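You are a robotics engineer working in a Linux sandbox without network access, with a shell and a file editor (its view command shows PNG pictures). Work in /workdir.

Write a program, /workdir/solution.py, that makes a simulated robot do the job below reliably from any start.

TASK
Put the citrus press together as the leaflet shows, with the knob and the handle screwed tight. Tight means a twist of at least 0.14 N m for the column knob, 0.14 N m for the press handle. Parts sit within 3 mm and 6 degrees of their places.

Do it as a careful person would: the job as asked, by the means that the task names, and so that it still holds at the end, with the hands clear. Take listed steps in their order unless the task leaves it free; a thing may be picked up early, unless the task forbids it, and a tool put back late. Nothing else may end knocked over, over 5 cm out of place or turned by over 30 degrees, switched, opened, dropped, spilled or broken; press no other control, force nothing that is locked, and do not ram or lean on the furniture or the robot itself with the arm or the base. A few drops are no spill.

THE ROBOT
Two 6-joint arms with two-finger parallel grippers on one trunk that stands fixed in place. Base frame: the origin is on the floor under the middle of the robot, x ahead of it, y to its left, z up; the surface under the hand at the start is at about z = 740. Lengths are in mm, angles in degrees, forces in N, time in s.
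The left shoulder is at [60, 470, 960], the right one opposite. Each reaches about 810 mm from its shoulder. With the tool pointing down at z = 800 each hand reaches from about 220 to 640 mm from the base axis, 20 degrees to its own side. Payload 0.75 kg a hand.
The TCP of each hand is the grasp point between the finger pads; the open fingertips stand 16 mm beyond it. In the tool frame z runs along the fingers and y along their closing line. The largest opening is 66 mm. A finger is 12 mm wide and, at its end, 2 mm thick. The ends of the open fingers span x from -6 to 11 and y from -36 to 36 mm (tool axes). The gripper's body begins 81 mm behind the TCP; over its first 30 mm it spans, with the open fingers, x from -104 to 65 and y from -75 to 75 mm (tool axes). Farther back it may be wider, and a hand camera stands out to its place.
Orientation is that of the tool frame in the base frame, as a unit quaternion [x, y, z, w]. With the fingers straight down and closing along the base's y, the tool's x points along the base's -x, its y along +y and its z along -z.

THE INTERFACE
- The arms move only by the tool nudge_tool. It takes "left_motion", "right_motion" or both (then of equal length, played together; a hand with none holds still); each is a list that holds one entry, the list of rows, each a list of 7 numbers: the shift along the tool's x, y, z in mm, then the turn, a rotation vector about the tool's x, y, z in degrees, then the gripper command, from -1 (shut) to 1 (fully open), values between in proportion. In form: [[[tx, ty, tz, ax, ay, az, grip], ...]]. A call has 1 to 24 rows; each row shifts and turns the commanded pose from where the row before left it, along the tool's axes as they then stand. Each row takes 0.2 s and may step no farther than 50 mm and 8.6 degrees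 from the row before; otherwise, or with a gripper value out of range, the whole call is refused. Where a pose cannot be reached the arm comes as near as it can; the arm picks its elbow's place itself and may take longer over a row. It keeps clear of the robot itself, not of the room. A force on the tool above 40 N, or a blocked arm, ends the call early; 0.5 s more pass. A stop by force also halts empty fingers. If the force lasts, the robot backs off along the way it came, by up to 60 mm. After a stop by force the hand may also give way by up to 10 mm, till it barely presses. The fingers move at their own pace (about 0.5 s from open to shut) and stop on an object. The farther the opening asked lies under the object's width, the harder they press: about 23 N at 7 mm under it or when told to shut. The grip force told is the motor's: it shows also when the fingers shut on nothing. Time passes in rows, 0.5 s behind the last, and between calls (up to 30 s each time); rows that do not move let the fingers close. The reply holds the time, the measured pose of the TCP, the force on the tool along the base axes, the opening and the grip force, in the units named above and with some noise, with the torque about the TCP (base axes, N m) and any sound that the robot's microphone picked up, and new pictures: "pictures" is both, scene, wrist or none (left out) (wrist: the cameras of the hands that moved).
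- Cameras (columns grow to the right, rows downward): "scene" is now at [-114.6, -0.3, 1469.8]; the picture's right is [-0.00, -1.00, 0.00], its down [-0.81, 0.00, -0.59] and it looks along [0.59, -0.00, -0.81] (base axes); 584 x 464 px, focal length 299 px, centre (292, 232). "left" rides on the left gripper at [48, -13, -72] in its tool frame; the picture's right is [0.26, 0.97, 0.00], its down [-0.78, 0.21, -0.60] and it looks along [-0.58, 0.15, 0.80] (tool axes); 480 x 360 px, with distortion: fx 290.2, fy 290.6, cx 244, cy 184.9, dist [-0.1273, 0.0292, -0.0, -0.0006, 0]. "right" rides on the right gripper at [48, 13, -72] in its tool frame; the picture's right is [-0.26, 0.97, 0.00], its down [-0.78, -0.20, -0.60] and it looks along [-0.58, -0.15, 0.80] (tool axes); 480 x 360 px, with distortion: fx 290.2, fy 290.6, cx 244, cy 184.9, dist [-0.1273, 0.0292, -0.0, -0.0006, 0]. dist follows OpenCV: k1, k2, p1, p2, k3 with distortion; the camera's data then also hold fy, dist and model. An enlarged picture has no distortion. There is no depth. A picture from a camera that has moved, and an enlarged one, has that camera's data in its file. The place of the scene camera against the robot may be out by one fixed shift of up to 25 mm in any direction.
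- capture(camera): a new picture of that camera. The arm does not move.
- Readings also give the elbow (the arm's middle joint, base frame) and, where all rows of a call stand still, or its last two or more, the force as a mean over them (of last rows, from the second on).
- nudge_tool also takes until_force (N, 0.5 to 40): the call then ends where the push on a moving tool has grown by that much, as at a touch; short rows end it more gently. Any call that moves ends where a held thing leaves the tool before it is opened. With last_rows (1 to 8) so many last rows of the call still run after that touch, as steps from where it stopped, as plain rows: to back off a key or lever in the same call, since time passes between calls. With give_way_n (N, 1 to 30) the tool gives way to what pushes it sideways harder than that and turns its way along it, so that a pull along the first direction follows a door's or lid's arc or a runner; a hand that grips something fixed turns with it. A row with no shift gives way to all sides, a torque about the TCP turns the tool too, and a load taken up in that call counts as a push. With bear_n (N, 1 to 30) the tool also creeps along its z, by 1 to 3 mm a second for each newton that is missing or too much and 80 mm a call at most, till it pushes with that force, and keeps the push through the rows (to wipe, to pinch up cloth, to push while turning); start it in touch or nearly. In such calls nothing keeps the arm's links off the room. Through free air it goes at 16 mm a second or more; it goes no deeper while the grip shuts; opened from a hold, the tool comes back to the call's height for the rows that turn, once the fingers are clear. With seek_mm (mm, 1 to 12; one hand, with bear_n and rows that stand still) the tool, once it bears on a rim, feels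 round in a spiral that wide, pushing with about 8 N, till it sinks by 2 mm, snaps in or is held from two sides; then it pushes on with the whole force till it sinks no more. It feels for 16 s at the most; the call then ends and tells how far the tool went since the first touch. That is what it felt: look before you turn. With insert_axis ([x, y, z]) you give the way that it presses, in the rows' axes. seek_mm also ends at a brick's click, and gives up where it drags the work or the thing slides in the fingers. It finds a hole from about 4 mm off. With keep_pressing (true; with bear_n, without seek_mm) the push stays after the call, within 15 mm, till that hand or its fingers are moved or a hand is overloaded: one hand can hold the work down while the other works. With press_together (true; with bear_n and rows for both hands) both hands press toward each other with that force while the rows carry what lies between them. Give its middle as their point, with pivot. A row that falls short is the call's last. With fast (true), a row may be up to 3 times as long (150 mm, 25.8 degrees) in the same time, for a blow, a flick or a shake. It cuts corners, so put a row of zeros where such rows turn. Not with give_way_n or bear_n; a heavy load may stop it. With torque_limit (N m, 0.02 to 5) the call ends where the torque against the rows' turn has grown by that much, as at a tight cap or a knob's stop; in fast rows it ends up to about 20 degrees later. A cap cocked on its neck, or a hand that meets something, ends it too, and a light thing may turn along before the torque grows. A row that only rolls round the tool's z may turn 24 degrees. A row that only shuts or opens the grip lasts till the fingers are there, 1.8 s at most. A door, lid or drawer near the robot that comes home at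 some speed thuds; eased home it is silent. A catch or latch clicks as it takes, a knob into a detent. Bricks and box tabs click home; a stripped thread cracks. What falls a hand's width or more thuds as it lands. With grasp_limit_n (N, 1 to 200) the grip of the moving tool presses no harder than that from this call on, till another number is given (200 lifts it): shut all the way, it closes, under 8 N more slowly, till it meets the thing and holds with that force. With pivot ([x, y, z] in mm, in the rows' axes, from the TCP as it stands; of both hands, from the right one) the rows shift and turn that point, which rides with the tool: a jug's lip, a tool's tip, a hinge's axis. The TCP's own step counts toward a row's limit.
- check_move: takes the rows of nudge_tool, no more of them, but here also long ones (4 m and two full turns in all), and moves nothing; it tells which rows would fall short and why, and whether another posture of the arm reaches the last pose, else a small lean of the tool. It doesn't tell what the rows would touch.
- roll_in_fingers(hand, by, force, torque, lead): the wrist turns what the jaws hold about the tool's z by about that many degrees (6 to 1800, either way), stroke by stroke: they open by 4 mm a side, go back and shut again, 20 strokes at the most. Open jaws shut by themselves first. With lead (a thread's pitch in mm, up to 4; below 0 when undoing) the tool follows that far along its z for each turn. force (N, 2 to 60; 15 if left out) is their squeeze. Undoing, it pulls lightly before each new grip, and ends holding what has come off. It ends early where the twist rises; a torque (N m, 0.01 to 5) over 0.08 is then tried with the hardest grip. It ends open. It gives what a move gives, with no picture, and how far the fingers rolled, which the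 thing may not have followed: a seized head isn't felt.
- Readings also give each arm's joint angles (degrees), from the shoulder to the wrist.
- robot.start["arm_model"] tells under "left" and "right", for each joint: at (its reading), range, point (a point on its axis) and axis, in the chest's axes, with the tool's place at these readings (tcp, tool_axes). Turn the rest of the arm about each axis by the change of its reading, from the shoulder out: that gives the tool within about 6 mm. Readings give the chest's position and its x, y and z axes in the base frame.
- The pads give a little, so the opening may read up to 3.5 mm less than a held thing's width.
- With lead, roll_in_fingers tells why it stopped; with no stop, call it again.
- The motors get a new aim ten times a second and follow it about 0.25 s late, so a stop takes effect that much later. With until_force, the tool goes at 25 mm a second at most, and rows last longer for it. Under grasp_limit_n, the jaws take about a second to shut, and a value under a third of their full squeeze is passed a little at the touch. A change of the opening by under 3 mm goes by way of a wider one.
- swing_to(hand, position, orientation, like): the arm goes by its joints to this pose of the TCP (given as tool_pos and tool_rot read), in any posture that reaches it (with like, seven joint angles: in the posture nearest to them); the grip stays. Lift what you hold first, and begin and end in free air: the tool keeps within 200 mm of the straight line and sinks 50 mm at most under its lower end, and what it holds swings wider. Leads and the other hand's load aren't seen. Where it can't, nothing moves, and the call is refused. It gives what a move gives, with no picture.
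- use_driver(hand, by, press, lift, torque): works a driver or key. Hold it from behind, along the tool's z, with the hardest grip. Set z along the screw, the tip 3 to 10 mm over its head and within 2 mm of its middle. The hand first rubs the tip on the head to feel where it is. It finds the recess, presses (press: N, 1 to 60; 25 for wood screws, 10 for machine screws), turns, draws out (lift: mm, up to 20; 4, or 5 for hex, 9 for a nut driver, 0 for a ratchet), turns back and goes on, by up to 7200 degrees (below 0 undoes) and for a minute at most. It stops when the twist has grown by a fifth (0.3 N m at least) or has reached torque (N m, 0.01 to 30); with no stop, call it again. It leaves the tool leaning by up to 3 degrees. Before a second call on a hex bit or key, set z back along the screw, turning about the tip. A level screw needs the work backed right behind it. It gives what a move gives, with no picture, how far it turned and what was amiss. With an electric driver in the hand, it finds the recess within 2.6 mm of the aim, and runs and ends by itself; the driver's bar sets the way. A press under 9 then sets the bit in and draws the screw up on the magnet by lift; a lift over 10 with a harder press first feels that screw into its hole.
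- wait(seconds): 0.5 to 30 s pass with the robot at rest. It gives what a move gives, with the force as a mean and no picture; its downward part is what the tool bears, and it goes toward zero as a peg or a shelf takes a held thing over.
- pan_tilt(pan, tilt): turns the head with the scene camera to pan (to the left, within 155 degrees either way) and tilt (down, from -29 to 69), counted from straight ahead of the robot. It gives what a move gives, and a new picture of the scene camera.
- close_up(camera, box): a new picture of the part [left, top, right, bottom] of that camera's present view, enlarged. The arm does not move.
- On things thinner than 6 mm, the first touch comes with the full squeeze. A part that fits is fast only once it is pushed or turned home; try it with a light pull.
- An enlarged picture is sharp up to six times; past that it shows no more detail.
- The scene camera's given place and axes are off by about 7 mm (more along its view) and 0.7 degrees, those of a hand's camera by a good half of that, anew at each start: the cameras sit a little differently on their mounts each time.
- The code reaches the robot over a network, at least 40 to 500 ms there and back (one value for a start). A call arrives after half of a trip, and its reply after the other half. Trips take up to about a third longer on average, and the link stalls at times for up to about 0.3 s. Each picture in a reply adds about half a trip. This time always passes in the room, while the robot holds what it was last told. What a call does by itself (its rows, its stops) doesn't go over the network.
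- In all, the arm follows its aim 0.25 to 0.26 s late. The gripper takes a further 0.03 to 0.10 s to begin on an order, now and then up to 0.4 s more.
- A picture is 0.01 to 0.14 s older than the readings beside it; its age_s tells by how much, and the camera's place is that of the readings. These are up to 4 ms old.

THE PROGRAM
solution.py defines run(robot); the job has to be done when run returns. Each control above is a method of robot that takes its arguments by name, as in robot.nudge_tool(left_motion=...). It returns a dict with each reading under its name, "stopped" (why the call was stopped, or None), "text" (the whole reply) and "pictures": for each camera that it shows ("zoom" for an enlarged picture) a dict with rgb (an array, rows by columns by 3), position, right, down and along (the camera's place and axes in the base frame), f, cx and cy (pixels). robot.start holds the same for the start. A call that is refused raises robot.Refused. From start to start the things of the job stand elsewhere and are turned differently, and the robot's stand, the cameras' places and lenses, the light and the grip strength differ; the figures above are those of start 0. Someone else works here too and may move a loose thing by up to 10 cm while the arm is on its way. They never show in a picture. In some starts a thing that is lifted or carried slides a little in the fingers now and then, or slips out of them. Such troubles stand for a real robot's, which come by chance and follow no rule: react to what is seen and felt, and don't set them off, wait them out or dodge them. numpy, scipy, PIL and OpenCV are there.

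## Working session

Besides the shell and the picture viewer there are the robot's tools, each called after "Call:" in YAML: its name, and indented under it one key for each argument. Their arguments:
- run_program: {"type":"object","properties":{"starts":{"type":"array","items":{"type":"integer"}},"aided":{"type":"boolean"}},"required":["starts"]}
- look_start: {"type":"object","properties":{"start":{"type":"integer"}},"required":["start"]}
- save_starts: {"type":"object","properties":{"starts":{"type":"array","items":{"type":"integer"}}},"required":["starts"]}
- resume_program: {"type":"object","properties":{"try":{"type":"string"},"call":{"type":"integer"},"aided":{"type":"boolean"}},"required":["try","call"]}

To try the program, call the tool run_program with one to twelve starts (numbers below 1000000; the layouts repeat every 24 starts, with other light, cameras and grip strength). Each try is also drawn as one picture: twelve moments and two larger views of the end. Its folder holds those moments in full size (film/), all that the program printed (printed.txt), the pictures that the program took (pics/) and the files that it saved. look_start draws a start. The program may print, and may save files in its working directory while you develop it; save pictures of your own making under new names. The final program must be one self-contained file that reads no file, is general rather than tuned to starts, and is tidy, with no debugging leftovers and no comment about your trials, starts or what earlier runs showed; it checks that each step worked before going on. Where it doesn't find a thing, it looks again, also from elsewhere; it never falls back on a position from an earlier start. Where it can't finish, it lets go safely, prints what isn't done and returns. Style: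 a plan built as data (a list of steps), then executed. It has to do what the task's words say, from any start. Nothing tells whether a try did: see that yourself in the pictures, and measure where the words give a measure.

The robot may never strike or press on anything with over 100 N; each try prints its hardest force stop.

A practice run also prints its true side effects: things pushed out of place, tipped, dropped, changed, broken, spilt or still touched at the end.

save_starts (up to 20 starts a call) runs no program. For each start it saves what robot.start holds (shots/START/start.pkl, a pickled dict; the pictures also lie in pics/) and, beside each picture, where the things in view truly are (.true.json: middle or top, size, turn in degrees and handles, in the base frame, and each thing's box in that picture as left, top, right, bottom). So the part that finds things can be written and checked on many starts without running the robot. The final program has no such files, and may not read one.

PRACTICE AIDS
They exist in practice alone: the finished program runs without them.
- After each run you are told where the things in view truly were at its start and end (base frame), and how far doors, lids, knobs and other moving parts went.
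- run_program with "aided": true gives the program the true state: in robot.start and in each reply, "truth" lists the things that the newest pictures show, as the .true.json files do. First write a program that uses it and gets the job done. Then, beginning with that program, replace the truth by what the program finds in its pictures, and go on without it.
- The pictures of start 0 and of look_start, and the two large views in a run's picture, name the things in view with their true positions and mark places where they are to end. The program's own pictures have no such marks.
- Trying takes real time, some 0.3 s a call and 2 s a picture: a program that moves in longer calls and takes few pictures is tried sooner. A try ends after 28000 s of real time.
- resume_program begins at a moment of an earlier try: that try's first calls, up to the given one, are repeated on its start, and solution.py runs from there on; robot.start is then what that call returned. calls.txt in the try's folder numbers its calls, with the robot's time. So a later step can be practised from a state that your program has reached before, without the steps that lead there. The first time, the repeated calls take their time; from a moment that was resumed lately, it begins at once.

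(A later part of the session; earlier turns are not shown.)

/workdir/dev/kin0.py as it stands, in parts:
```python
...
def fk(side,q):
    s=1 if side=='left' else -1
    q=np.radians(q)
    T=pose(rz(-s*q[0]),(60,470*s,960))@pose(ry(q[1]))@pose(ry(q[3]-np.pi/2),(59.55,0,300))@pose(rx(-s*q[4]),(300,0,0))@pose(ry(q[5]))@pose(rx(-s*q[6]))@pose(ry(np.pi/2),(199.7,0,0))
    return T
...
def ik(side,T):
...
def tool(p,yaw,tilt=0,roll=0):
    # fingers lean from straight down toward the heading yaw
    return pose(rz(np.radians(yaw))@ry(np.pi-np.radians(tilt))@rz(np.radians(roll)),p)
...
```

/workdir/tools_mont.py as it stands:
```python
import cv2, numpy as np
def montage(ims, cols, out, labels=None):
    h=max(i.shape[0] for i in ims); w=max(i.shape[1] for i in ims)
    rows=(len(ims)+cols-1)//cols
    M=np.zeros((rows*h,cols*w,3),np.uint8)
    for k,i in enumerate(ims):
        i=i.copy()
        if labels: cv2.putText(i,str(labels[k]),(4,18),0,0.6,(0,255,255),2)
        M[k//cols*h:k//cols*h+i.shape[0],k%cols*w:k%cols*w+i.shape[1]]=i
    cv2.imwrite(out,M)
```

```bash
cd /workdir; cat > dev/expbase.py <<'E'
import pickle, time
LOG=[]
class X:
    def __init__(s,robot):
        s.robot=robot; LOG.append(('start',{},robot.start)); s.last=robot.start
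    def call(s,name,**k):
        try: r=getattr(s.robot,name)(**k)
        except s.robot.Refused as e:
            print(name,'REFUSED',e); return None
        LOG.append((name,k,r))
        if 'left_tool_pos' in r: s.last=r
        if r.get('stopped'): print(len(LOG),name,r['stopped'])
        return r
    def swingq(s,h,q):
        T=fk(h,q)
        return s.call('swing_to',hand=h,position=T[:3,3].tolist(),orientation=Rot.from_matrix(T[:3,:3]).as_quat().tolist(),like=[float(a) for a in q])
    def swing(s,h,T):
        qs=ik(h,T)
        if not qs: print('no ik'); return None
        return s.swingq(h,min(qs,key=lambda q:abs(q[4])))
    def zoom(s,cam,c,p,f):
        n=f/c['f']
        d=np.array(p)-c['position']; u=c['cx']+c['f']*d@c['right']/(d@c['along']); v=c['cy']+c['f']*d@c['down']/(d@c['along'])
        H,W=c['rgb'].shape[:2]
        return s.call('close_up',camera=cam,box=[u-W/2/n,v-H/2/n,u+W/2/n,v+H/2/n])
    def save(s): pickle.dump(LOG,open('log.pkl','wb'))
E
cat > dev/exp2.py <<'E'
PARK=[-25,-28,0,110,0,97,-5]
CAL=[[30,11,0,106,-14,46,-122],[40,24,0,89,-28,80,-111],[6,19,0,110,55,69,-83],[26,12,0,104,1,54,56],[55,0,0,132,-55,62,40],[-5,-24,0,138,58,48,60]]
def run(robot):
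    x=X(robot)
    for h in ('left','right'): x.swingq(h,PARK)
    r=x.call('pan_tilt',pan=0,tilt=49); c=r['pictures']['scene']; T={t['name']:t for t in r['truth']}
    for y in (400,50,-300): x.zoom('scene',c,(465,y*1.1,740),900)
    for n in ('column knob','press handle','juice funnel'):
        if n in T and (T[n]['tilt'] or n=='juice funnel'): x.zoom('scene',c,T[n]['centre'],c['f']*7)
    for h in ('left','right'):
        for q in CAL:
            x.swingq(h,q); x.call('capture',camera=h)
        x.swingq(h,PARK)
    x.save()
E
cat dev/kin0.py dev/expbase.py dev/exp2.py > solution.py
```

```text
(no output)
```

Call:
run_program:
  starts: [25,26,27,28,34,35,38,42,40,47]
  aided: true

```text
start 25: the program ran to its end; ended at 38 s after 33 calls; force stops 0; side effects: none; picture: runs/005_start25/film.png
truly, at the start (base frame, mm): press base middle [451.0, -30.0, 874.0], turned -90.0 degrees; juice cup middle [317.0, -167.0, 768.0], turned -87.0 degrees; spacer sleeve middle [599.0, 35.0, 785.0], turned 58.0 degrees; ring bracket middle [567.0, 252.0, 754.0], turned 85.0 degrees; juice funnel middle [339.0, -311.0, 770.0], turned 85.0 degrees; strainer cone middle [479.0, -186.0, 761.0], turned 152.0 degrees; coil spring middle [292.0, 67.0, 777.0], turned 111.0 degrees; press head middle [381.0, 329.0, 768.0], turned 4.0 degrees; column knob middle [435.0, -388.0, 754.0], turned 109.0 degrees; press handle middle [543.0, -462.0, 789.0], turned 97.0 degrees; drying ring middle [339.0, -311.0, 760.0], turned 85.0 degrees; peg board middle [498.0, -345.0, 751.0], turned -90.0 degrees; leaflet middle [676.0, -323.0, 873.0], turned -89.0 degrees
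truly, at the end (base frame, mm): press base middle [451.0, -30.0, 874.0], turned -90.0 degrees; juice cup middle [317.0, -167.0, 768.0], turned -87.0 degrees; spacer sleeve middle [599.0, 35.0, 785.0], turned 58.0 degrees; ring bracket middle [567.0, 252.0, 754.0], turned 85.0 degrees; juice funnel middle [339.0, -311.0, 770.0], turned 85.0 degrees; strainer cone middle [479.0, -186.0, 761.0], turned 152.0 degrees; coil spring middle [292.0, 67.0, 777.0], turned 111.0 degrees; press head middle [381.0, 329.0, 768.0], turned 4.0 degrees; column knob middle [435.0, -388.0, 754.0], turned 109.0 degrees; press handle middle [543.0, -462.0, 789.0], turned 97.0 degrees; blue glass cloth middle [258.0, 764.0, 755.0]; drying ring middle [339.0, -311.0, 760.0], turned 85.0 degrees

start 26: the program ran to its end; ended at 43 s after 33 calls; force stops 0; side effects: none; picture: runs/005_start26/film.png
truly, at the start (base frame, mm): press base middle [454.0, -52.0, 874.0], turned -90.0 degrees; juice cup middle [294.0, -82.0, 768.0], turned -175.0 degrees; spacer sleeve middle [295.0, 13.0, 785.0], turned -152.0 degrees; ring bracket middle [428.0, 127.0, 754.0], turned -103.0 degrees; juice funnel middle [341.0, -409.0, 766.0], turned -150.0 degrees; strainer cone middle [517.0, -189.0, 761.0], turned 90.0 degrees; coil spring middle [571.0, 238.0, 777.0], turned -70.0 degrees; press head middle [502.0, 416.0, 768.0], turned -93.0 degrees; column knob middle [486.0, -286.0, 766.0], turned -160.0 degrees; press handle middle [491.0, -448.0, 789.0], turned -82.0 degrees; drying ring middle [353.0, -280.0, 760.0], turned 90.0 degrees; peg board middle [482.0, -348.0, 751.0], turned -92.0 degrees
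truly, at the end (base frame, mm): press base middle [454.0, -52.0, 874.0], turned -90.0 degrees; juice cup middle [294.0, -82.0, 768.0], turned -175.0 degrees; spacer sleeve middle [295.0, 13.0, 785.0], turned -152.0 degrees; ring bracket middle [428.0, 127.0, 754.0], turned -103.0 degrees; juice funnel middle [341.0, -409.0, 766.0], turned -150.0 degrees; strainer cone middle [517.0, -189.0, 761.0], turned 90.0 degrees; coil spring middle [571.0, 238.0, 777.0], turned -70.0 degrees; press head middle [502.0, 416.0, 768.0], turned -93.0 degrees; column knob middle [486.0, -286.0, 766.0], turned -160.0 degrees; press handle middle [491.0, -448.0, 789.0], turned -82.0 degrees; blue glass cloth middle [258.0, 764.0, 755.0]; drying ring middle [353.0, -280.0, 760.0], turned 90.0 degrees

start 27: the program ran to its end; ended at 44 s after 33 calls; force stops 0; side effects: none; picture: runs/005_start27/film.png
truly, at the start (base frame, mm): press base middle [450.0, 70.0, 874.0], turned -90.0 degrees; juice cup middle [330.0, -58.0, 768.0], turned -108.0 degrees; spacer sleeve middle [316.0, 116.0, 785.0], turned -78.0 degrees; ring bracket middle [428.0, 268.0, 754.0], turned 47.0 degrees; juice funnel middle [332.0, -280.0, 764.0], turned -172.0 degrees; strainer cone middle [478.0, -99.0, 761.0], turned 152.0 degrees; coil spring middle [593.0, 213.0, 777.0], turned 42.0 degrees; press head middle [446.0, 428.0, 768.0], turned -92.0 degrees; column knob middle [455.0, -369.0, 754.0], turned -147.0 degrees; press handle middle [532.0, -344.0, 789.0], turned 85.0 degrees; drying ring middle [353.0, -180.0, 760.0], turned 90.0 degrees; peg board middle [498.0, -245.0, 751.0], turned -90.0 degrees; leaflet middle [671.0, -223.0, 873.0], turned -87.0 degrees
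truly, at the end (base frame, mm): press base middle [450.0, 70.0, 874.0], turned -90.0 degrees; juice cup middle [330.0, -58.0, 768.0], turned -108.0 degrees; spacer sleeve middle [316.0, 116.0, 785.0], turned -78.0 degrees; ring bracket middle [428.0, 268.0, 754.0], turned 47.0 degrees; juice funnel middle [332.0, -280.0, 764.0], turned -172.0 degrees; strainer cone middle [478.0, -99.0, 761.0], turned 152.0 degrees; coil spring middle [593.0, 213.0, 777.0], turned 42.0 degrees; press head middle [446.0, 428.0, 768.0], turned -92.0 degrees; column knob middle [455.0, -369.0, 754.0], turned -147.0 degrees; press handle middle [532.0, -344.0, 789.0], turned 85.0 degrees; yellow bitters bottle middle [273.0, -810.0, 807.0], turned 7.0 degrees; green bitters bottle middle [363.0, -810.0, 807.0], turned -6.0 degrees; red bitters bottle middle [273.0, -895.0, 807.0], turned -19.0 degrees

start 28: the program ran to its end; ended at 51 s after 33 calls; force stops 0; side effects: none; picture: runs/005_start28/film.png
truly, at the start (base frame, mm): press base middle [476.0, 68.0, 874.0], turned -173.0 degrees; juice cup middle [355.0, -111.0, 768.0], turned 84.0 degrees; spacer sleeve middle [354.0, 5.0, 785.0], turned -144.0 degrees; ring bracket middle [676.0, 275.0, 754.0], turned 121.0 degrees; juice funnel middle [390.0, -212.0, 770.0], turned 85.0 degrees; strainer cone middle [562.0, -106.0, 761.0], turned -3.0 degrees; coil spring middle [630.0, 125.0, 777.0], turned -80.0 degrees; press head middle [439.0, 393.0, 768.0], turned 73.0 degrees; column knob middle [391.0, -314.0, 754.0], turned 113.0 degrees; press handle middle [593.0, -194.0, 789.0], turned 151.0 degrees; blue glass cloth middle [308.0, 814.0, 755.0]; drying ring middle [390.0, -212.0, 760.0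], turned 85.0 degrees; red napkin middle [527.0, 819.0, 758.0]; peg board middle [548.0, -295.0, 751.0], turned -90.0 degrees
truly, at the end (base frame, mm): press base middle [476.0, 68.0, 874.0], turned -173.0 degrees; juice cup middle [355.0, -111.0, 768.0], turned 84.0 degrees; spacer sleeve middle [354.0, 5.0, 785.0], turned -144.0 degrees; ring bracket middle [676.0, 275.0, 754.0], turned 121.0 degrees; juice funnel middle [390.0, -212.0, 770.0], turned 85.0 degrees; strainer cone middle [562.0, -106.0, 761.0], turned -3.0 degrees; coil spring middle [630.0, 125.0, 777.0], turned -80.0 degrees; press head middle [439.0, 393.0, 768.0], turned 73.0 degrees; column knob middle [391.0, -314.0, 754.0], turned 113.0 degrees; press handle middle [593.0, -194.0, 789.0], turned 151.0 degrees; blue glass cloth middle [308.0, 814.0, 755.0]; yellow bitters bottle middle [323.0, -860.0, 807.0], turned 6.0 degrees

start 34: the program ran to its end; ended at 44 s after 34 calls; force stops 0; side effects: none; picture: runs/005_start34/film.png
truly, at the start (base frame, mm): press base middle [445.0, 111.0, 874.0], turned -88.0 degrees; juice cup middle [295.0, -331.0, 768.0], turned 107.0 degrees; spacer sleeve middle [292.0, 163.0, 785.0], turned -9.0 degrees; ring bracket middle [367.0, 293.0, 754.0], turned 53.0 degrees; juice funnel middle [311.0, -121.0, 770.0], turned 81.0 degrees; strainer cone middle [435.0, -88.0, 761.0], turned 100.0 degrees; coil spring middle [548.0, 338.0, 777.0], turned -140.0 degrees; press head middle [482.0, 525.0, 768.0], turned -118.0 degrees; column knob middle [381.0, -354.0, 754.0], turned 4.0 degrees; press handle middle [359.0, -290.0, 757.0], turned -61.0 degrees; drying ring middle [311.0, -121.0, 760.0], turned 81.0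 degrees; peg board middle [426.0, -247.0, 751.0], turned -89.0 degrees; leaflet middle [606.0, -197.0, 873.0], turned -87.0 degrees
truly, at the end (base frame, mm): press base middle [445.0, 111.0, 874.0], turned -88.0 degrees; juice cup middle [295.0, -331.0, 768.0], turned 107.0 degrees; spacer sleeve middle [292.0, 163.0, 785.0], turned -9.0 degrees; ring bracket middle [367.0, 293.0, 754.0], turned 53.0 degrees; juice funnel middle [311.0, -121.0, 770.0], turned 81.0 degrees; strainer cone middle [435.0, -88.0, 761.0], turned 100.0 degrees; coil spring middle [548.0, 338.0, 777.0], turned -140.0 degrees; press head middle [482.0, 525.0, 768.0], turned -118.0 degrees; column knob middle [381.0, -354.0, 754.0], turned 4.0 degrees; press handle middle [359.0, -290.0, 757.0], turned -61.0 degrees; yellow bitters bottle middle [223.0, -810.0, 807.0], turned 6.0 degrees; green bitters bottle middle [313.0, -810.0, 807.0], turned -6.0 degrees; red bitters bottle middle [223.0, -895.0, 807.0], turned -20.0 degrees

start 35: the program ran to its end; ended at 39 s after 34 calls; force stops 0; side effects: none; picture: runs/005_start35/film.png
truly, at the start (base frame, mm): press base middle [451.0, 70.0, 874.0], turned -90.0 degrees; juice cup middle [377.0, -55.0, 768.0], turned -3.0 degrees; spacer sleeve middle [306.0, 56.0, 785.0], turned -87.0 degrees; ring bracket middle [447.0, 295.0, 754.0], turned -146.0 degrees; juice funnel middle [375.0, -278.0, 766.0], turned -13.0 degrees; strainer cone middle [485.0, -110.0, 761.0], turned 111.0 degrees; coil spring middle [635.0, 249.0, 777.0], turned 14.0 degrees; press head middle [389.0, 498.0, 768.0], turned -30.0 degrees; column knob middle [555.0, -215.0, 755.0], turned 73.0 degrees; press handle middle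 [503.0, -346.0, 789.0], turned 135.0 degrees; drying ring middle [353.0, -180.0, 760.0], turned 90.0 degrees; peg board middle [498.0, -245.0, 751.0], turned -90.0 degrees; leaflet middle [688.0, -173.0, 873.0], turned -90.0 degrees
truly, at the end (base frame, mm): press base middle [451.0, 70.0, 874.0], turned -90.0 degrees; juice cup middle [377.0, -55.0, 768.0], turned -3.0 degrees; spacer sleeve middle [306.0, 56.0, 785.0], turned -87.0 degrees; ring bracket middle [447.0, 295.0, 754.0], turned -146.0 degrees; juice funnel middle [375.0, -278.0, 766.0], turned -13.0 degrees; strainer cone middle [485.0, -110.0, 761.0], turned 111.0 degrees; coil spring middle [635.0, 249.0, 777.0], turned 14.0 degrees; press head middle [389.0, 498.0, 768.0], turned -30.0 degrees; column knob middle [555.0, -215.0, 755.0], turned 73.0 degrees; press handle middle [503.0, -346.0, 789.0], turned 135.0 degrees; yellow bitters bottle middle [273.0, -810.0, 807.0], turned 6.0 degrees; green bitters bottle middle [363.0, -810.0, 807.0], turned -6.0 degrees; red bitters bottle middle [273.0, -895.0, 807.0], turned -20.0 degrees

start 38: the program ran to its end; ended at 41 s after 34 calls; force stops 0; side effects: none; picture: runs/005_start38/film.png
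truly, at the start (base frame, mm): press base middle [432.0, 133.0, 874.0], turned -91.0 degrees; juice cup middle [361.0, -3.0, 768.0], turned -116.0 degrees; spacer sleeve middle [442.0, 460.0, 785.0], turned -60.0 degrees; ring bracket middle [454.0, 305.0, 754.0], turned -88.0 degrees; juice funnel middle [323.0, -230.0, 766.0], turned -99.0 degrees; strainer cone middle [479.0, -17.0, 761.0], turned -161.0 degrees; coil spring middle [633.0, 93.0, 777.0], turned -31.0 degrees; press head middle [655.0, 244.0, 768.0], turned 120.0 degrees; column knob middle [414.0, -253.0, 754.0], turned 3.0 degrees; press handle middle [444.0, -263.0, 752.0], turned -169.0 degrees; drying ring middle [353.0, -130.0, 760.0], turned 90.0 degrees; peg board middle [501.0, -194.0, 751.0], turned -85.0 degrees; leaflet middle [676.0, -174.0, 873.0], turned -87.0 degrees
truly, at the end (base frame, mm): press base middle [432.0, 133.0, 874.0], turned -91.0 degrees; juice cup middle [361.0, -3.0, 768.0], turned -116.0 degrees; spacer sleeve middle [442.0, 460.0, 785.0], turned -60.0 degrees; ring bracket middle [454.0, 305.0, 754.0], turned -88.0 degrees; juice funnel middle [323.0, -230.0, 766.0], turned -99.0 degrees; strainer cone middle [479.0, -17.0, 761.0], turned -161.0 degrees; coil spring middle [633.0, 93.0, 777.0], turned -31.0 degrees; press head middle [655.0, 244.0, 768.0], turned 120.0 degrees; column knob middle [414.0, -253.0, 754.0], turned 3.0 degrees; press handle middle [444.0, -263.0, 752.0], turned -169.0 degrees; yellow bitters bottle middle [273.0, -760.0, 807.0], turned 7.0 degrees; green bitters bottle middle [363.0, -760.0, 807.0], turned -6.0 degrees; red bitters bottle middle [273.0, -845.0, 807.0], turned -19.0 degrees; purple bitters bottle middle [363.0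, -845.0, 807.0], turned 20.0 degrees

start 42: the program ran to its end; ended at 43 s after 34 calls; force stops 0; side effects: none; picture: runs/005_start42/film.png
truly, at the start (base frame, mm): press base middle [394.0, 130.0, 874.0], turned -98.0 degrees; juice cup middle [362.0, -14.0, 768.0], turned -110.0 degrees; spacer sleeve middle [384.0, 492.0, 785.0], turned 170.0 degrees; ring bracket middle [404.0, 339.0, 754.0], turned -117.0 degrees; juice funnel middle [336.0, -163.0, 770.0], turned 95.0 degrees; strainer cone middle [465.0, -62.0, 761.0], turned 94.0 degrees; coil spring middle [572.0, 318.0, 777.0], turned -153.0 degrees; press head middle [611.0, 480.0, 768.0], turned -91.0 degrees; column knob middle [402.0, -166.0, 754.0], turned 16.0 degrees; press handle middle [424.0, -238.0, 789.0], turned 166.0 degrees; drying ring middle [336.0, -163.0, 760.0], turned 95.0 degrees; peg board middle [498.0, -195.0, 751.0], turned -90.0 degrees; leaflet middle [651.0, -173.0, 873.0], turned -88.0 degrees
truly, at the end (base frame, mm): press base middle [394.0, 130.0, 874.0], turned -98.0 degrees; juice cup middle [362.0, -14.0, 768.0], turned -110.0 degrees; spacer sleeve middle [384.0, 492.0, 785.0], turned 170.0 degrees; ring bracket middle [404.0, 339.0, 754.0], turned -117.0 degrees; juice funnel middle [336.0, -163.0, 770.0], turned 95.0 degrees; strainer cone middle [465.0, -62.0, 761.0], turned 94.0 degrees; coil spring middle [572.0, 318.0, 777.0], turned -153.0 degrees; press head middle [611.0, 480.0, 768.0], turned -91.0 degrees; column knob middle [402.0, -166.0, 754.0], turned 16.0 degrees; press handle middle [424.0, -238.0, 789.0], turned 166.0 degrees; yellow bitters bottle middle [273.0, -760.0, 807.0], turned 6.0 degrees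; green bitters bottle middle [363.0, -760.0, 807.0], turned -6.0 degrees; red bitters bottle middle [273.0, -845.0, 807.0], turned -20.0 degrees; purple bitters bottle middle [363.0, -845.0, 807.0], turned 20.0 degrees

start 40: the program ran to its end; ended at 46 s after 33 calls; force stops 0; side effects: none; picture: runs/005_start40/film.png
truly, at the start (base frame, mm): press base middle [551.0, 20.0, 874.0], turned -90.0 degrees; juice cup middle [488.0, -111.0, 768.0], turned -10.0 degrees; spacer sleeve middle [408.0, -100.0, 785.0], turned 5.0 degrees; ring bracket middle [521.0, 261.0, 754.0], turned -87.0 degrees; juice funnel middle [469.0, -358.0, 766.0], turned 23.0 degrees; strainer cone middle [601.0, -130.0, 761.0], turned 77.0 degrees; coil spring middle [403.0, 89.0, 777.0], turned -156.0 degrees; press head middle [490.0, 430.0, 768.0], turned -70.0 degrees; column knob middle [624.0, -330.0, 766.0], turned -47.0 degrees; press handle middle [634.0, -412.0, 789.0], turned -77.0 degrees; drying ring middle [453.0, -230.0, 760.0], turned 90.0 degrees; peg board middle [601.0, -293.0, 751.0], turned -95.0 degrees
truly, at the end (base frame, mm): press base middle [551.0, 20.0, 874.0], turned -90.0 degrees; juice cup middle [488.0, -111.0, 768.0], turned -10.0 degrees; spacer sleeve middle [408.0, -100.0, 785.0], turned 5.0 degrees; ring bracket middle [521.0, 261.0, 754.0], turned -87.0 degrees; juice funnel middle [469.0, -358.0, 766.0], turned 23.0 degrees; strainer cone middle [601.0, -130.0, 761.0], turned 77.0 degrees; coil spring middle [403.0, 89.0, 777.0], turned -156.0 degrees; press head middle [490.0, 430.0, 768.0], turned -70.0 degrees; column knob middle [624.0, -330.0, 766.0], turned -47.0 degrees; press handle middle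 [634.0, -412.0, 789.0], turned -77.0 degrees; blue glass cloth middle [358.0, 814.0, 755.0]; yellow bitters bottle middle [373.0, -860.0, 807.0], turned 6.0 degrees

start 47: the program ran to its end; ended at 42 s after 34 calls; force stops 0; side effects: none; picture: runs/005_start47/film.png
truly, at the start (base frame, mm): press base middle [495.0, -69.0, 874.0], turned -87.0 degrees; juice cup middle [345.0, -10.0, 768.0], turned 170.0 degrees; spacer sleeve middle [573.0, 82.0, 785.0], turned 97.0 degrees; ring bracket middle [687.0, 122.0, 754.0], turned -161.0 degrees; juice funnel middle [381.0, -407.0, 766.0], turned -177.0 degrees; strainer cone middle [529.0, -218.0, 761.0], turned 76.0 degrees; coil spring middle [415.0, 313.0, 777.0], turned -123.0 degrees; press head middle [618.0, 337.0, 768.0], turned -165.0 degrees; column knob middle [405.0, -348.0, 756.0], turned -156.0 degrees; press handle middle [575.0, -304.0, 789.0], turned 176.0 degrees; drying ring middle [403.0, -280.0, 760.0], turned 90.0 degrees; peg board middle [529.0, -350.0, 751.0], turned -90.0 degrees; leaflet middle [725.0, -301.0, 873.0], turned -90.0 degrees
truly, at the end (base frame, mm): press base middle [495.0, -69.0, 874.0], turned -87.0 degrees; juice cup middle [345.0, -10.0, 768.0], turned 170.0 degrees; spacer sleeve middle [573.0, 82.0, 785.0], turned 97.0 degrees; ring bracket middle [687.0, 122.0, 754.0], turned -161.0 degrees; juice funnel middle [381.0, -407.0, 766.0], turned -177.0 degrees; strainer cone middle [529.0, -218.0, 761.0], turned 76.0 degrees; coil spring middle [415.0, 313.0, 777.0], turned -123.0 degrees; press head middle [618.0, 337.0, 768.0], turned -165.0 degrees; column knob middle [405.0, -348.0, 756.0], turned -156.0 degrees; press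 handle middle [575.0, -304.0, 789.0], turned 176.0 degrees; blue glass cloth middle [308.0, 764.0, 755.0]
```

```bash
cd /workdir; ls -l --time-style=full-iso runs
```

```text
total 48
drwxr-xr-x 4 agent agent 4096 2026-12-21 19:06:36.252443279 +0000 003_start0
drwxr-xr-x 4 agent agent 4096 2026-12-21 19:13:23.848443279 +0000 004_start0
drwxr-xr-x 4 agent agent 4096 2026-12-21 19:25:54.984443279 +0000 005_start25
drwxr-xr-x 4 agent agent 4096 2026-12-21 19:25:56.808443279 +0000 005_start26
drwxr-xr-x 4 agent agent 4096 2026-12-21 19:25:59.296443279 +0000 005_start27
drwxr-xr-x 4 agent agent 4096 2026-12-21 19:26:01.636443279 +0000 005_start28
drwxr-xr-x 4 agent agent 4096 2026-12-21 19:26:17.884443279 +0000 005_start34
drwxr-xr-x 4 agent agent 4096 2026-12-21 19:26:17.236443279 +0000 005_start35
drwxr-xr-x 4 agent agent 4096 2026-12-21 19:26:40.484443279 +0000 005_start38
drwxr-xr-x 4 agent agent 4096 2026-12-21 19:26:21.544443279 +0000 005_start40
drwxr-xr-x 4 agent agent 4096 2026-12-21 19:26:20.496443279 +0000 005_start42
drwxr-xr-x 4 agent agent 4096 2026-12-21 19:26:40.672443279 +0000 005_start47
```

```bash
cd /workdir; python3 -c "
from tools_mont import *
import glob
ims=[];L=[]
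for s in (25,26,27,34,35,38,42,47):
    fs=sorted(glob.glob(f'runs/005_start{s}/pics/*zoom*.png'))[3:]
    for f in fs: ims.append(cv2.imread(f)[60:404,100:484]); L.append(s)
montage(ims,5,'tmp/a.png',L)
"
```

```text
(no output)
```

View /workdir/tmp/a.png

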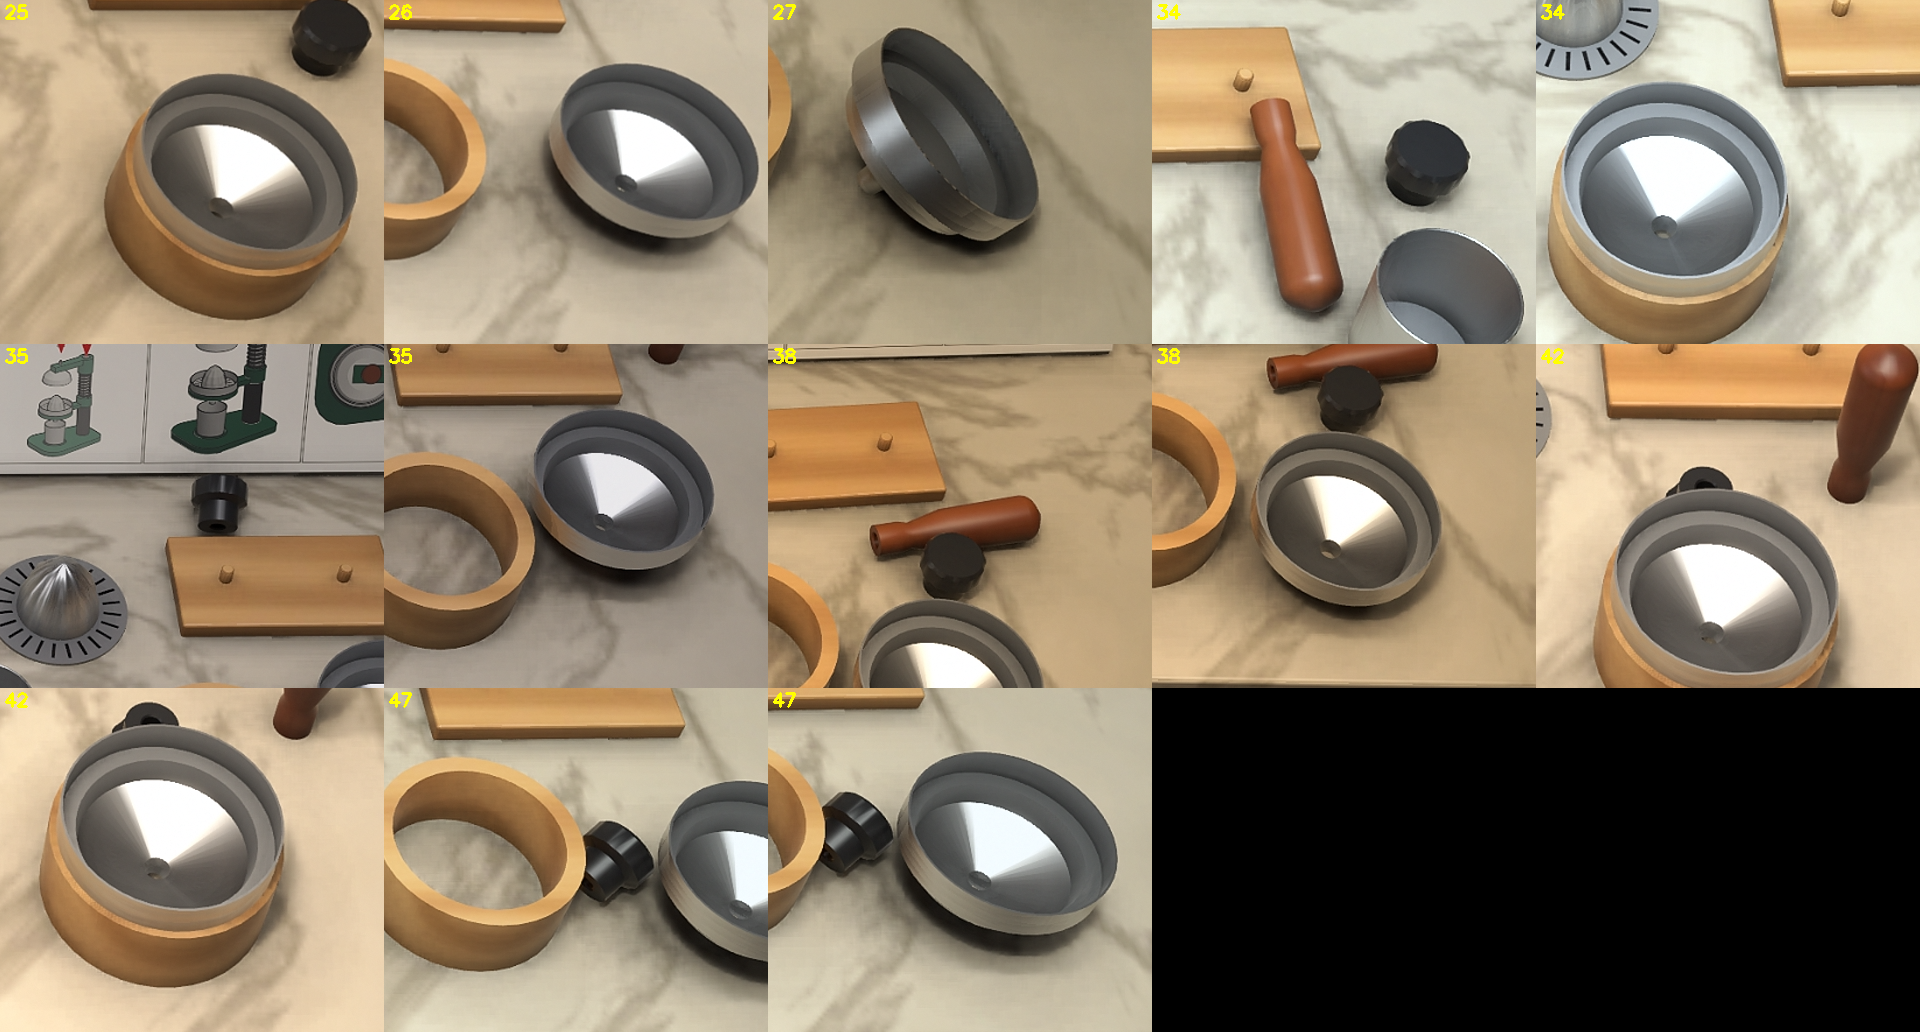

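```bash
cd /workdir; cat > dev/exp3.py <<'E'
PARK=[-25,-28,0,110,0,97,-5]
def run(robot):
    np.set_printoptions(precision=2,suppress=True,linewidth=150)
    x=X(robot)
    for h in ('left','right'): x.swingq(h,PARK)
    r=x.call('pan_tilt',pan=0,tilt=49); c=r['pictures']['scene']
    for y in (400,50,-300): x.zoom('scene',c,(465,y*1.1,740),900)
    CAL=[[30,11,0,106,-14,46,-122],[40,24,0,89,-28,80,-111],[6,19,0,110,55,69,-83],[26,12,0,104,1,54,56],[55,0,0,132,-55,62,40],[-5,-24,0,138,58,48,60]]
    for h in ('left','right'):
        for q in CAL:
            x.swingq(h,q); x.call('capture',camera=h)
        x.swingq(h,PARK)
    def show(tag):
        r=x.last; print(tag,r['t'],r['left_tool_pos'],r['left_joint angles'],r['left_wrist_force'],r['left_finger_gap'])
    def nudge(rows,**k): return x.call('nudge_tool',left_motion=[rows],**k)
    # gripper views
    for p,yaw,tilt,roll,g in [((330,200,900),-20,-35,0,1),((330,200,900),-20,-35,90,1),((330,200,900),-20,-35,180,1),((330,200,900),-90,45,0,1),((330,200,900),-90,45,90,0),((330,200,900),-90,45,0,-1),((330,200,900),-20,-35,90,-1)]:
        T=tool(p,yaw,tilt,roll); x.swing('left',T); r=nudge([[0,0,0,0,0,0,g]]*2,pictures='wrist'); show('view')
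        x.zoom('scene',c,(T@[-10,0,-70,1])[:3],900)
    r=x.call('capture',camera='left'); print(r.keys(), r['text'])
    x.swing('left',tool((480,250,950),-30,45)); show('swing')
    for i in range(4): x.call('wait',seconds=[.5,.5,2,10][i]); show('wait')
    for i in range(3): nudge([[0,0,0,0,0,0,1]]); show('zero')
    R=tool((0,0,0),-30,45)[:3,:3]
    for d in (2,-2):
        for i in range(14): nudge([[*(R.T@[0,0,d]),0,0,0,1]]); show(f'z{d}')
    x.save()
E
cat dev/kin0.py dev/expbase.py dev/exp3.py > solution.py
```

```text
(no output)
```

Call:
run_program:
  starts: [0]

```text
start 0: the program ran to its end; ended at 130 s after 90 calls; force stops 0; side effects: none; picture: runs/006_start0/film.png
truly, at the start (base frame, mm): press base middle [500.0, 18.0, 874.0], turned -81.0 degrees; juice cup middle [322.0, 28.0, 768.0], turned 64.0 degrees; spacer sleeve middle [571.0, 224.0, 785.0], turned -171.0 degrees; ring bracket middle [440.0, 262.0, 754.0], turned -110.0 degrees; juice funnel middle [410.0, -329.0, 764.0], turned -159.0 degrees; strainer cone middle [548.0, -146.0, 761.0], turned 117.0 degrees; coil spring middle [663.0, 152.0, 777.0], turned -63.0 degrees; press head middle [498.0, 421.0, 768.0], turned -90.0 degrees; column knob middle [449.0, -144.0, 754.0], turned -97.0 degrees; press handle middle [559.0, -395.0, 789.0], turned -16.0 degrees; drying ring middle [381.0, -229.0, 760.0], turned 90.0 degrees; peg board middle [548.0, -295.0, 751.0], turned -90.0 degrees
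truly, at the end (base frame, mm): press base middle [500.0, 18.0, 874.0], turned -81.0 degrees; juice cup middle [322.0, 28.0, 768.0], turned 64.0 degrees; spacer sleeve middle [571.0, 224.0, 785.0], turned -171.0 degrees; ring bracket middle [440.0, 262.0, 754.0], turned -110.0 degrees; juice funnel middle [410.0, -329.0, 764.0], turned -159.0 degrees; strainer cone middle [548.0, -146.0, 761.0], turned 117.0 degrees; coil spring middle [663.0, 152.0, 777.0], turned -63.0 degrees; press head middle [498.0, 421.0, 768.0], turned -90.0 degrees; column knob middle [449.0, -144.0, 754.0], turned -97.0 degrees; press handle middle [559.0, -395.0, 789.0], turned -16.0 degrees; yellow bitters bottle middle [323.0, -860.0, 807.0], turned 6.0 degrees
104.9 [476.6, 251.5, 934.5] [26.6, 5.8, 0.0, 118.9, 11.1, 13.3, -13.5] [2.8, -1.3, -8.1] 66.0
z2 105.9 [475.9, 251.7, 935.1] [26.6, 5.6, 0.0, 118.8, 10.5, 13.8, -12.9] [0.0, 0.4, -7.7] 66.0
z2 107.0 [475.9, 252.0, 937.1] [26.6, 5.3, 0.0, 118.7, 10.3, 14.2, -12.8] [1.5, -0.6, -7.7] 66.0
z2 108.0 [475.9, 251.8, 939.2] [26.6, 5.2, 0.0, 118.5, 10.2, 14.6, -12.7] [1.3, -0.6, -8.7] 66.0
z2 109.0 [475.9, 252.1, 941.1] [26.6, 4.9, 0.0, 118.4, 9.7, 14.9, -12.1] [1.7, 0.6, -8.2] 66.0
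z2 110.0 [475.7, 252.0, 942.1] [26.6, 4.7, 0.0, 118.3, 9.7, 15.1, -12.1] [0.3, -0.6, -9.1] 66.0
z2 111.0 [476.1, 251.7, 945.1] [26.6, 4.6, 0.0, 117.9, 9.5, 15.7, -11.9] [0.4, -0.2, -9.2] 66.0
z2 112.0 [476.0, 252.0, 946.7] [26.6, 4.3, 0.0, 117.8, 9.1, 16.1, -11.4] [-0.2, 0.5, -8.0] 66.0
z2 113.0 [475.8, 252.1, 948.4] [26.6, 4.1, 0.0, 117.7, 9.0, 16.4, -11.4] [1.1, 0.0, -9.2] 66.0
z2 114.0 [475.9, 251.9, 951.3] [26.6, 3.9, 0.0, 117.5, 8.7, 16.8, -11.1] [0.9, -1.2, -8.7] 66.0
z2 115.0 [476.1, 251.8, 953.0] [26.6, 3.7, 0.0, 117.3, 8.6, 17.2, -11.0] [0.1, 0.3, -8.7] 66.0
z2 116.0 [476.6, 251.8, 954.7] [26.6, 3.6, 0.0, 117.0, 8.4, 17.6, -10.8] [1.4, -0.8, -7.6] 66.0
z-2 117.0 [476.7, 251.9, 955.5] [26.6, 3.5, 0.0, 117.0, 8.3, 17.6, -10.7] [3.9, -1.4, -5.7] 66.0
z-2 118.1 [477.8, 251.4, 956.7] [26.6, 3.5, 0.0, 117.0, 8.3, 17.2, -10.7] [5.7, -3.1, -2.8] 66.0
z-2 119.1 [478.6, 251.1, 957.7] [26.6, 3.5, 0.0, 117.0, 8.4, 16.8, -10.7] [6.4, -3.6, 0.4] 66.0
z-2 120.1 [478.9, 250.2, 958.5] [26.6, 3.5, 0.0, 117.0, 8.9, 16.5, -11.2] [7.8, -4.2, 0.0] 66.0
z-2 121.2 [478.9, 250.2, 958.2] [26.6, 3.5, 0.0, 117.2, 9.2, 16.1, -11.5] [7.7, -4.1, 1.8] 66.0
z-2 122.2 [478.9, 250.2, 958.0] [26.6, 3.5, 0.0, 117.3, 9.3, 15.9, -11.7] [5.9, -3.9, 2.1] 66.0
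z-2 123.2 [479.0, 250.4, 957.3] [26.6, 3.5, 0.0, 117.5, 9.6, 15.4, -11.9] [4.1, -2.2, 3.5] 66.0
z-2 124.2 [479.1, 250.4, 957.1] [26.6, 3.5, 0.0, 117.7, 9.8, 15.0, -12.3] [3.7, -2.4, 3.9] 66.0
z-2 125.2 [479.2, 250.4, 956.9] [26.6, 3.5, 0.0, 117.8, 10.0, 14.7, -12.5] [3.6, -2.6, 4.0] 66.0
z-2 126.2 [479.0, 250.8, 956.0] [26.5, 3.5, 0.0, 118.1, 10.8, 14.4, -13.3] [2.9, -1.7, 4.2] 66.0
z-2 127.2 [479.5, 250.5, 955.7] [26.5, 3.6, 0.0, 118.1, 11.0, 14.0, -13.4] [0.1, -0.9, 6.1] 66.0
z-2 128.2 [479.5, 250.8, 953.7] [26.4, 3.8, 0.0, 118.4, 11.6, 13.5, -14.2] [0.8, -0.7, 7.2] 66.0
z-2 129.2 [479.4, 251.1, 951.2] [26.4, 4.0, 0.0, 118.6, 11.7, 13.1, -14.3] [1.5, 0.4, 5.1] 66.0
z-2 130.2 [479.5, 250.9, 949.1] [26.4, 4.3, 0.0, 118.8, 12.3, 12.7, -14.9] [2.2, -0.6, 5.5] 66.0
```

```bash
cd /workdir; d=$(ls -d runs/* | tail -1); head -n 28 $d/printed.txt | cut -c1-200;  python3 -c "
from tools_mont import *
import glob
fs=sorted(glob.glob('$d/pics/*zoom*.png'))[3:]
montage([cv2.convertScaleAbs(255*(cv2.imread(f)/255.)**.55) for f in fs[:6]],3,'tmp/a.png')
"
```

```text
view 50.4 [328.7, 203.1, 896.0] [39.1, 32.8, 0.0, 81.1, 11.0, 100.0, 18.0] [-10.2, 9.7, 0.2] 66.1
view 54.2 [328.8, 201.8, 896.1] [39.2, 33.0, 0.0, 80.7, 10.9, 100.3, -71.8] [-2.9, 2.8, 1.7] 66.1
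view 58.2 [329.0, 201.7, 895.9] [39.2, 33.0, 0.0, 80.7, 10.9, 100.2, -161.8] [-5.1, 4.4, 1.4] 66.1
view 62.1 [327.6, 200.4, 888.2] [25.7, 7.1, 0.0, 129.4, 65.0, 44.5, -113.7] [9.8, -5.6, -6.3] 66.1
view 68.4 [327.9, 201.3, 889.0] [25.5, 6.9, 0.0, 129.8, 65.9, 44.3, 155.3] [6.5, -2.3, -4.8] 33.3
view 74.8 [327.4, 201.7, 888.9] [25.6, 6.8, 0.0, 129.9, 65.5, 44.1, -113.6] [3.2, -2.5, -3.3] 0.2
view 78.7 [329.1, 202.3, 896.5] [39.1, 32.9, 0.0, 80.8, 11.1, 100.3, -72.3] [-10.9, 8.4, 0.1] 0.2
dict_keys(['stopped', 'text', 'taken', 'pictures']) taken
swing 82.3 [478.6, 249.4, 932.2] [26.7, 6.4, 0.0, 118.6, 11.3, 12.8, -13.7] [11.1, -5.9, -3.1] 0.2
wait 83.6 [478.4, 249.7, 932.2] [26.7, 6.4, 0.0, 118.6, 11.3, 12.8, -13.7] [10.5, -5.3, -3.4] 0.2
wait 84.9 [478.3, 249.8, 932.2] [26.7, 6.3, 0.0, 118.7, 11.3, 12.8, -13.7] [10.0, -4.9, -3.0] 0.2
wait 87.7 [478.2, 250.1, 932.5] [26.7, 6.3, 0.0, 118.8, 11.3, 12.8, -13.7] [8.9, -4.0, -4.1] 0.2
wait 98.5 [477.9, 250.8, 933.7] [26.6, 6.0, 0.0, 118.9, 11.2, 12.7, -13.7] [5.6, -3.5, -4.2] 0.2
zero 99.8 [477.8, 250.7, 933.9] [26.6, 6.0, 0.0, 118.9, 11.6, 12.7, -14.0] [4.0, -3.8, -2.8] 66.0
zero 100.9 [477.9, 250.7, 934.1] [26.6, 5.9, 0.0, 118.9, 11.6, 12.7, -14.0] [3.8, -3.8, -1.7] 66.0
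zero 101.9 [478.0, 250.6, 934.5] [26.6, 5.9, 0.0, 118.9, 11.6, 12.7, -14.0] [3.6, -4.3, -3.1] 66.0
z2 102.9 [478.1, 250.8, 934.6] [26.6, 5.9, 0.0, 118.9, 11.4, 12.7, -13.8] [5.7, -3.2, -4.7] 66.0
z2 103.9 [477.6, 251.0, 934.4] [26.6, 5.9, 0.0, 118.9, 11.3, 12.9, -13.7] [6.4, -2.5, -5.9] 66.0
z2 104.9 [476.6, 251.5, 934.5] [26.6, 5.8, 0.0, 118.9, 11.1, 13.3, -13.5] [2.8, -1.3, -8.1] 66.0
z2 105.9 [475.9, 251.7, 935.1] [26.6, 5.6, 0.0, 118.8, 10.5, 13.8, -12.9] [0.0, 0.4, -7.7] 66.0
z2 107.0 [475.9, 252.0, 937.1] [26.6, 5.3, 0.0, 118.7, 10.3, 14.2, -12.8] [1.5, -0.6, -7.7] 66.0
z2 108.0 [475.9, 251.8, 939.2] [26.6, 5.2, 0.0, 118.5, 10.2, 14.6, -12.7] [1.3, -0.6, -8.7] 66.0
z2 109.0 [475.9, 252.1, 941.1] [26.6, 4.9, 0.0, 118.4, 9.7, 14.9, -12.1] [1.7, 0.6, -8.2] 66.0
z2 110.0 [475.7, 252.0, 942.1] [26.6, 4.7, 0.0, 118.3, 9.7, 15.1, -12.1] [0.3, -0.6, -9.1] 66.0
z2 111.0 [476.1, 251.7, 945.1] [26.6, 4.6, 0.0, 117.9, 9.5, 15.7, -11.9] [0.4, -0.2, -9.2] 66.0
z2 112.0 [476.0, 252.0, 946.7] [26.6, 4.3, 0.0, 117.8, 9.1, 16.1, -11.4] [-0.2, 0.5, -8.0] 66.0
z2 113.0 [475.8, 252.1, 948.4] [26.6, 4.1, 0.0, 117.7, 9.0, 16.4, -11.4] [1.1, 0.0, -9.2] 66.0
z2 114.0 [475.9, 251.9, 951.3] [26.6, 3.9, 0.0, 117.5, 8.7, 16.8, -11.1] [0.9, -1.2, -8.7] 66.0
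```

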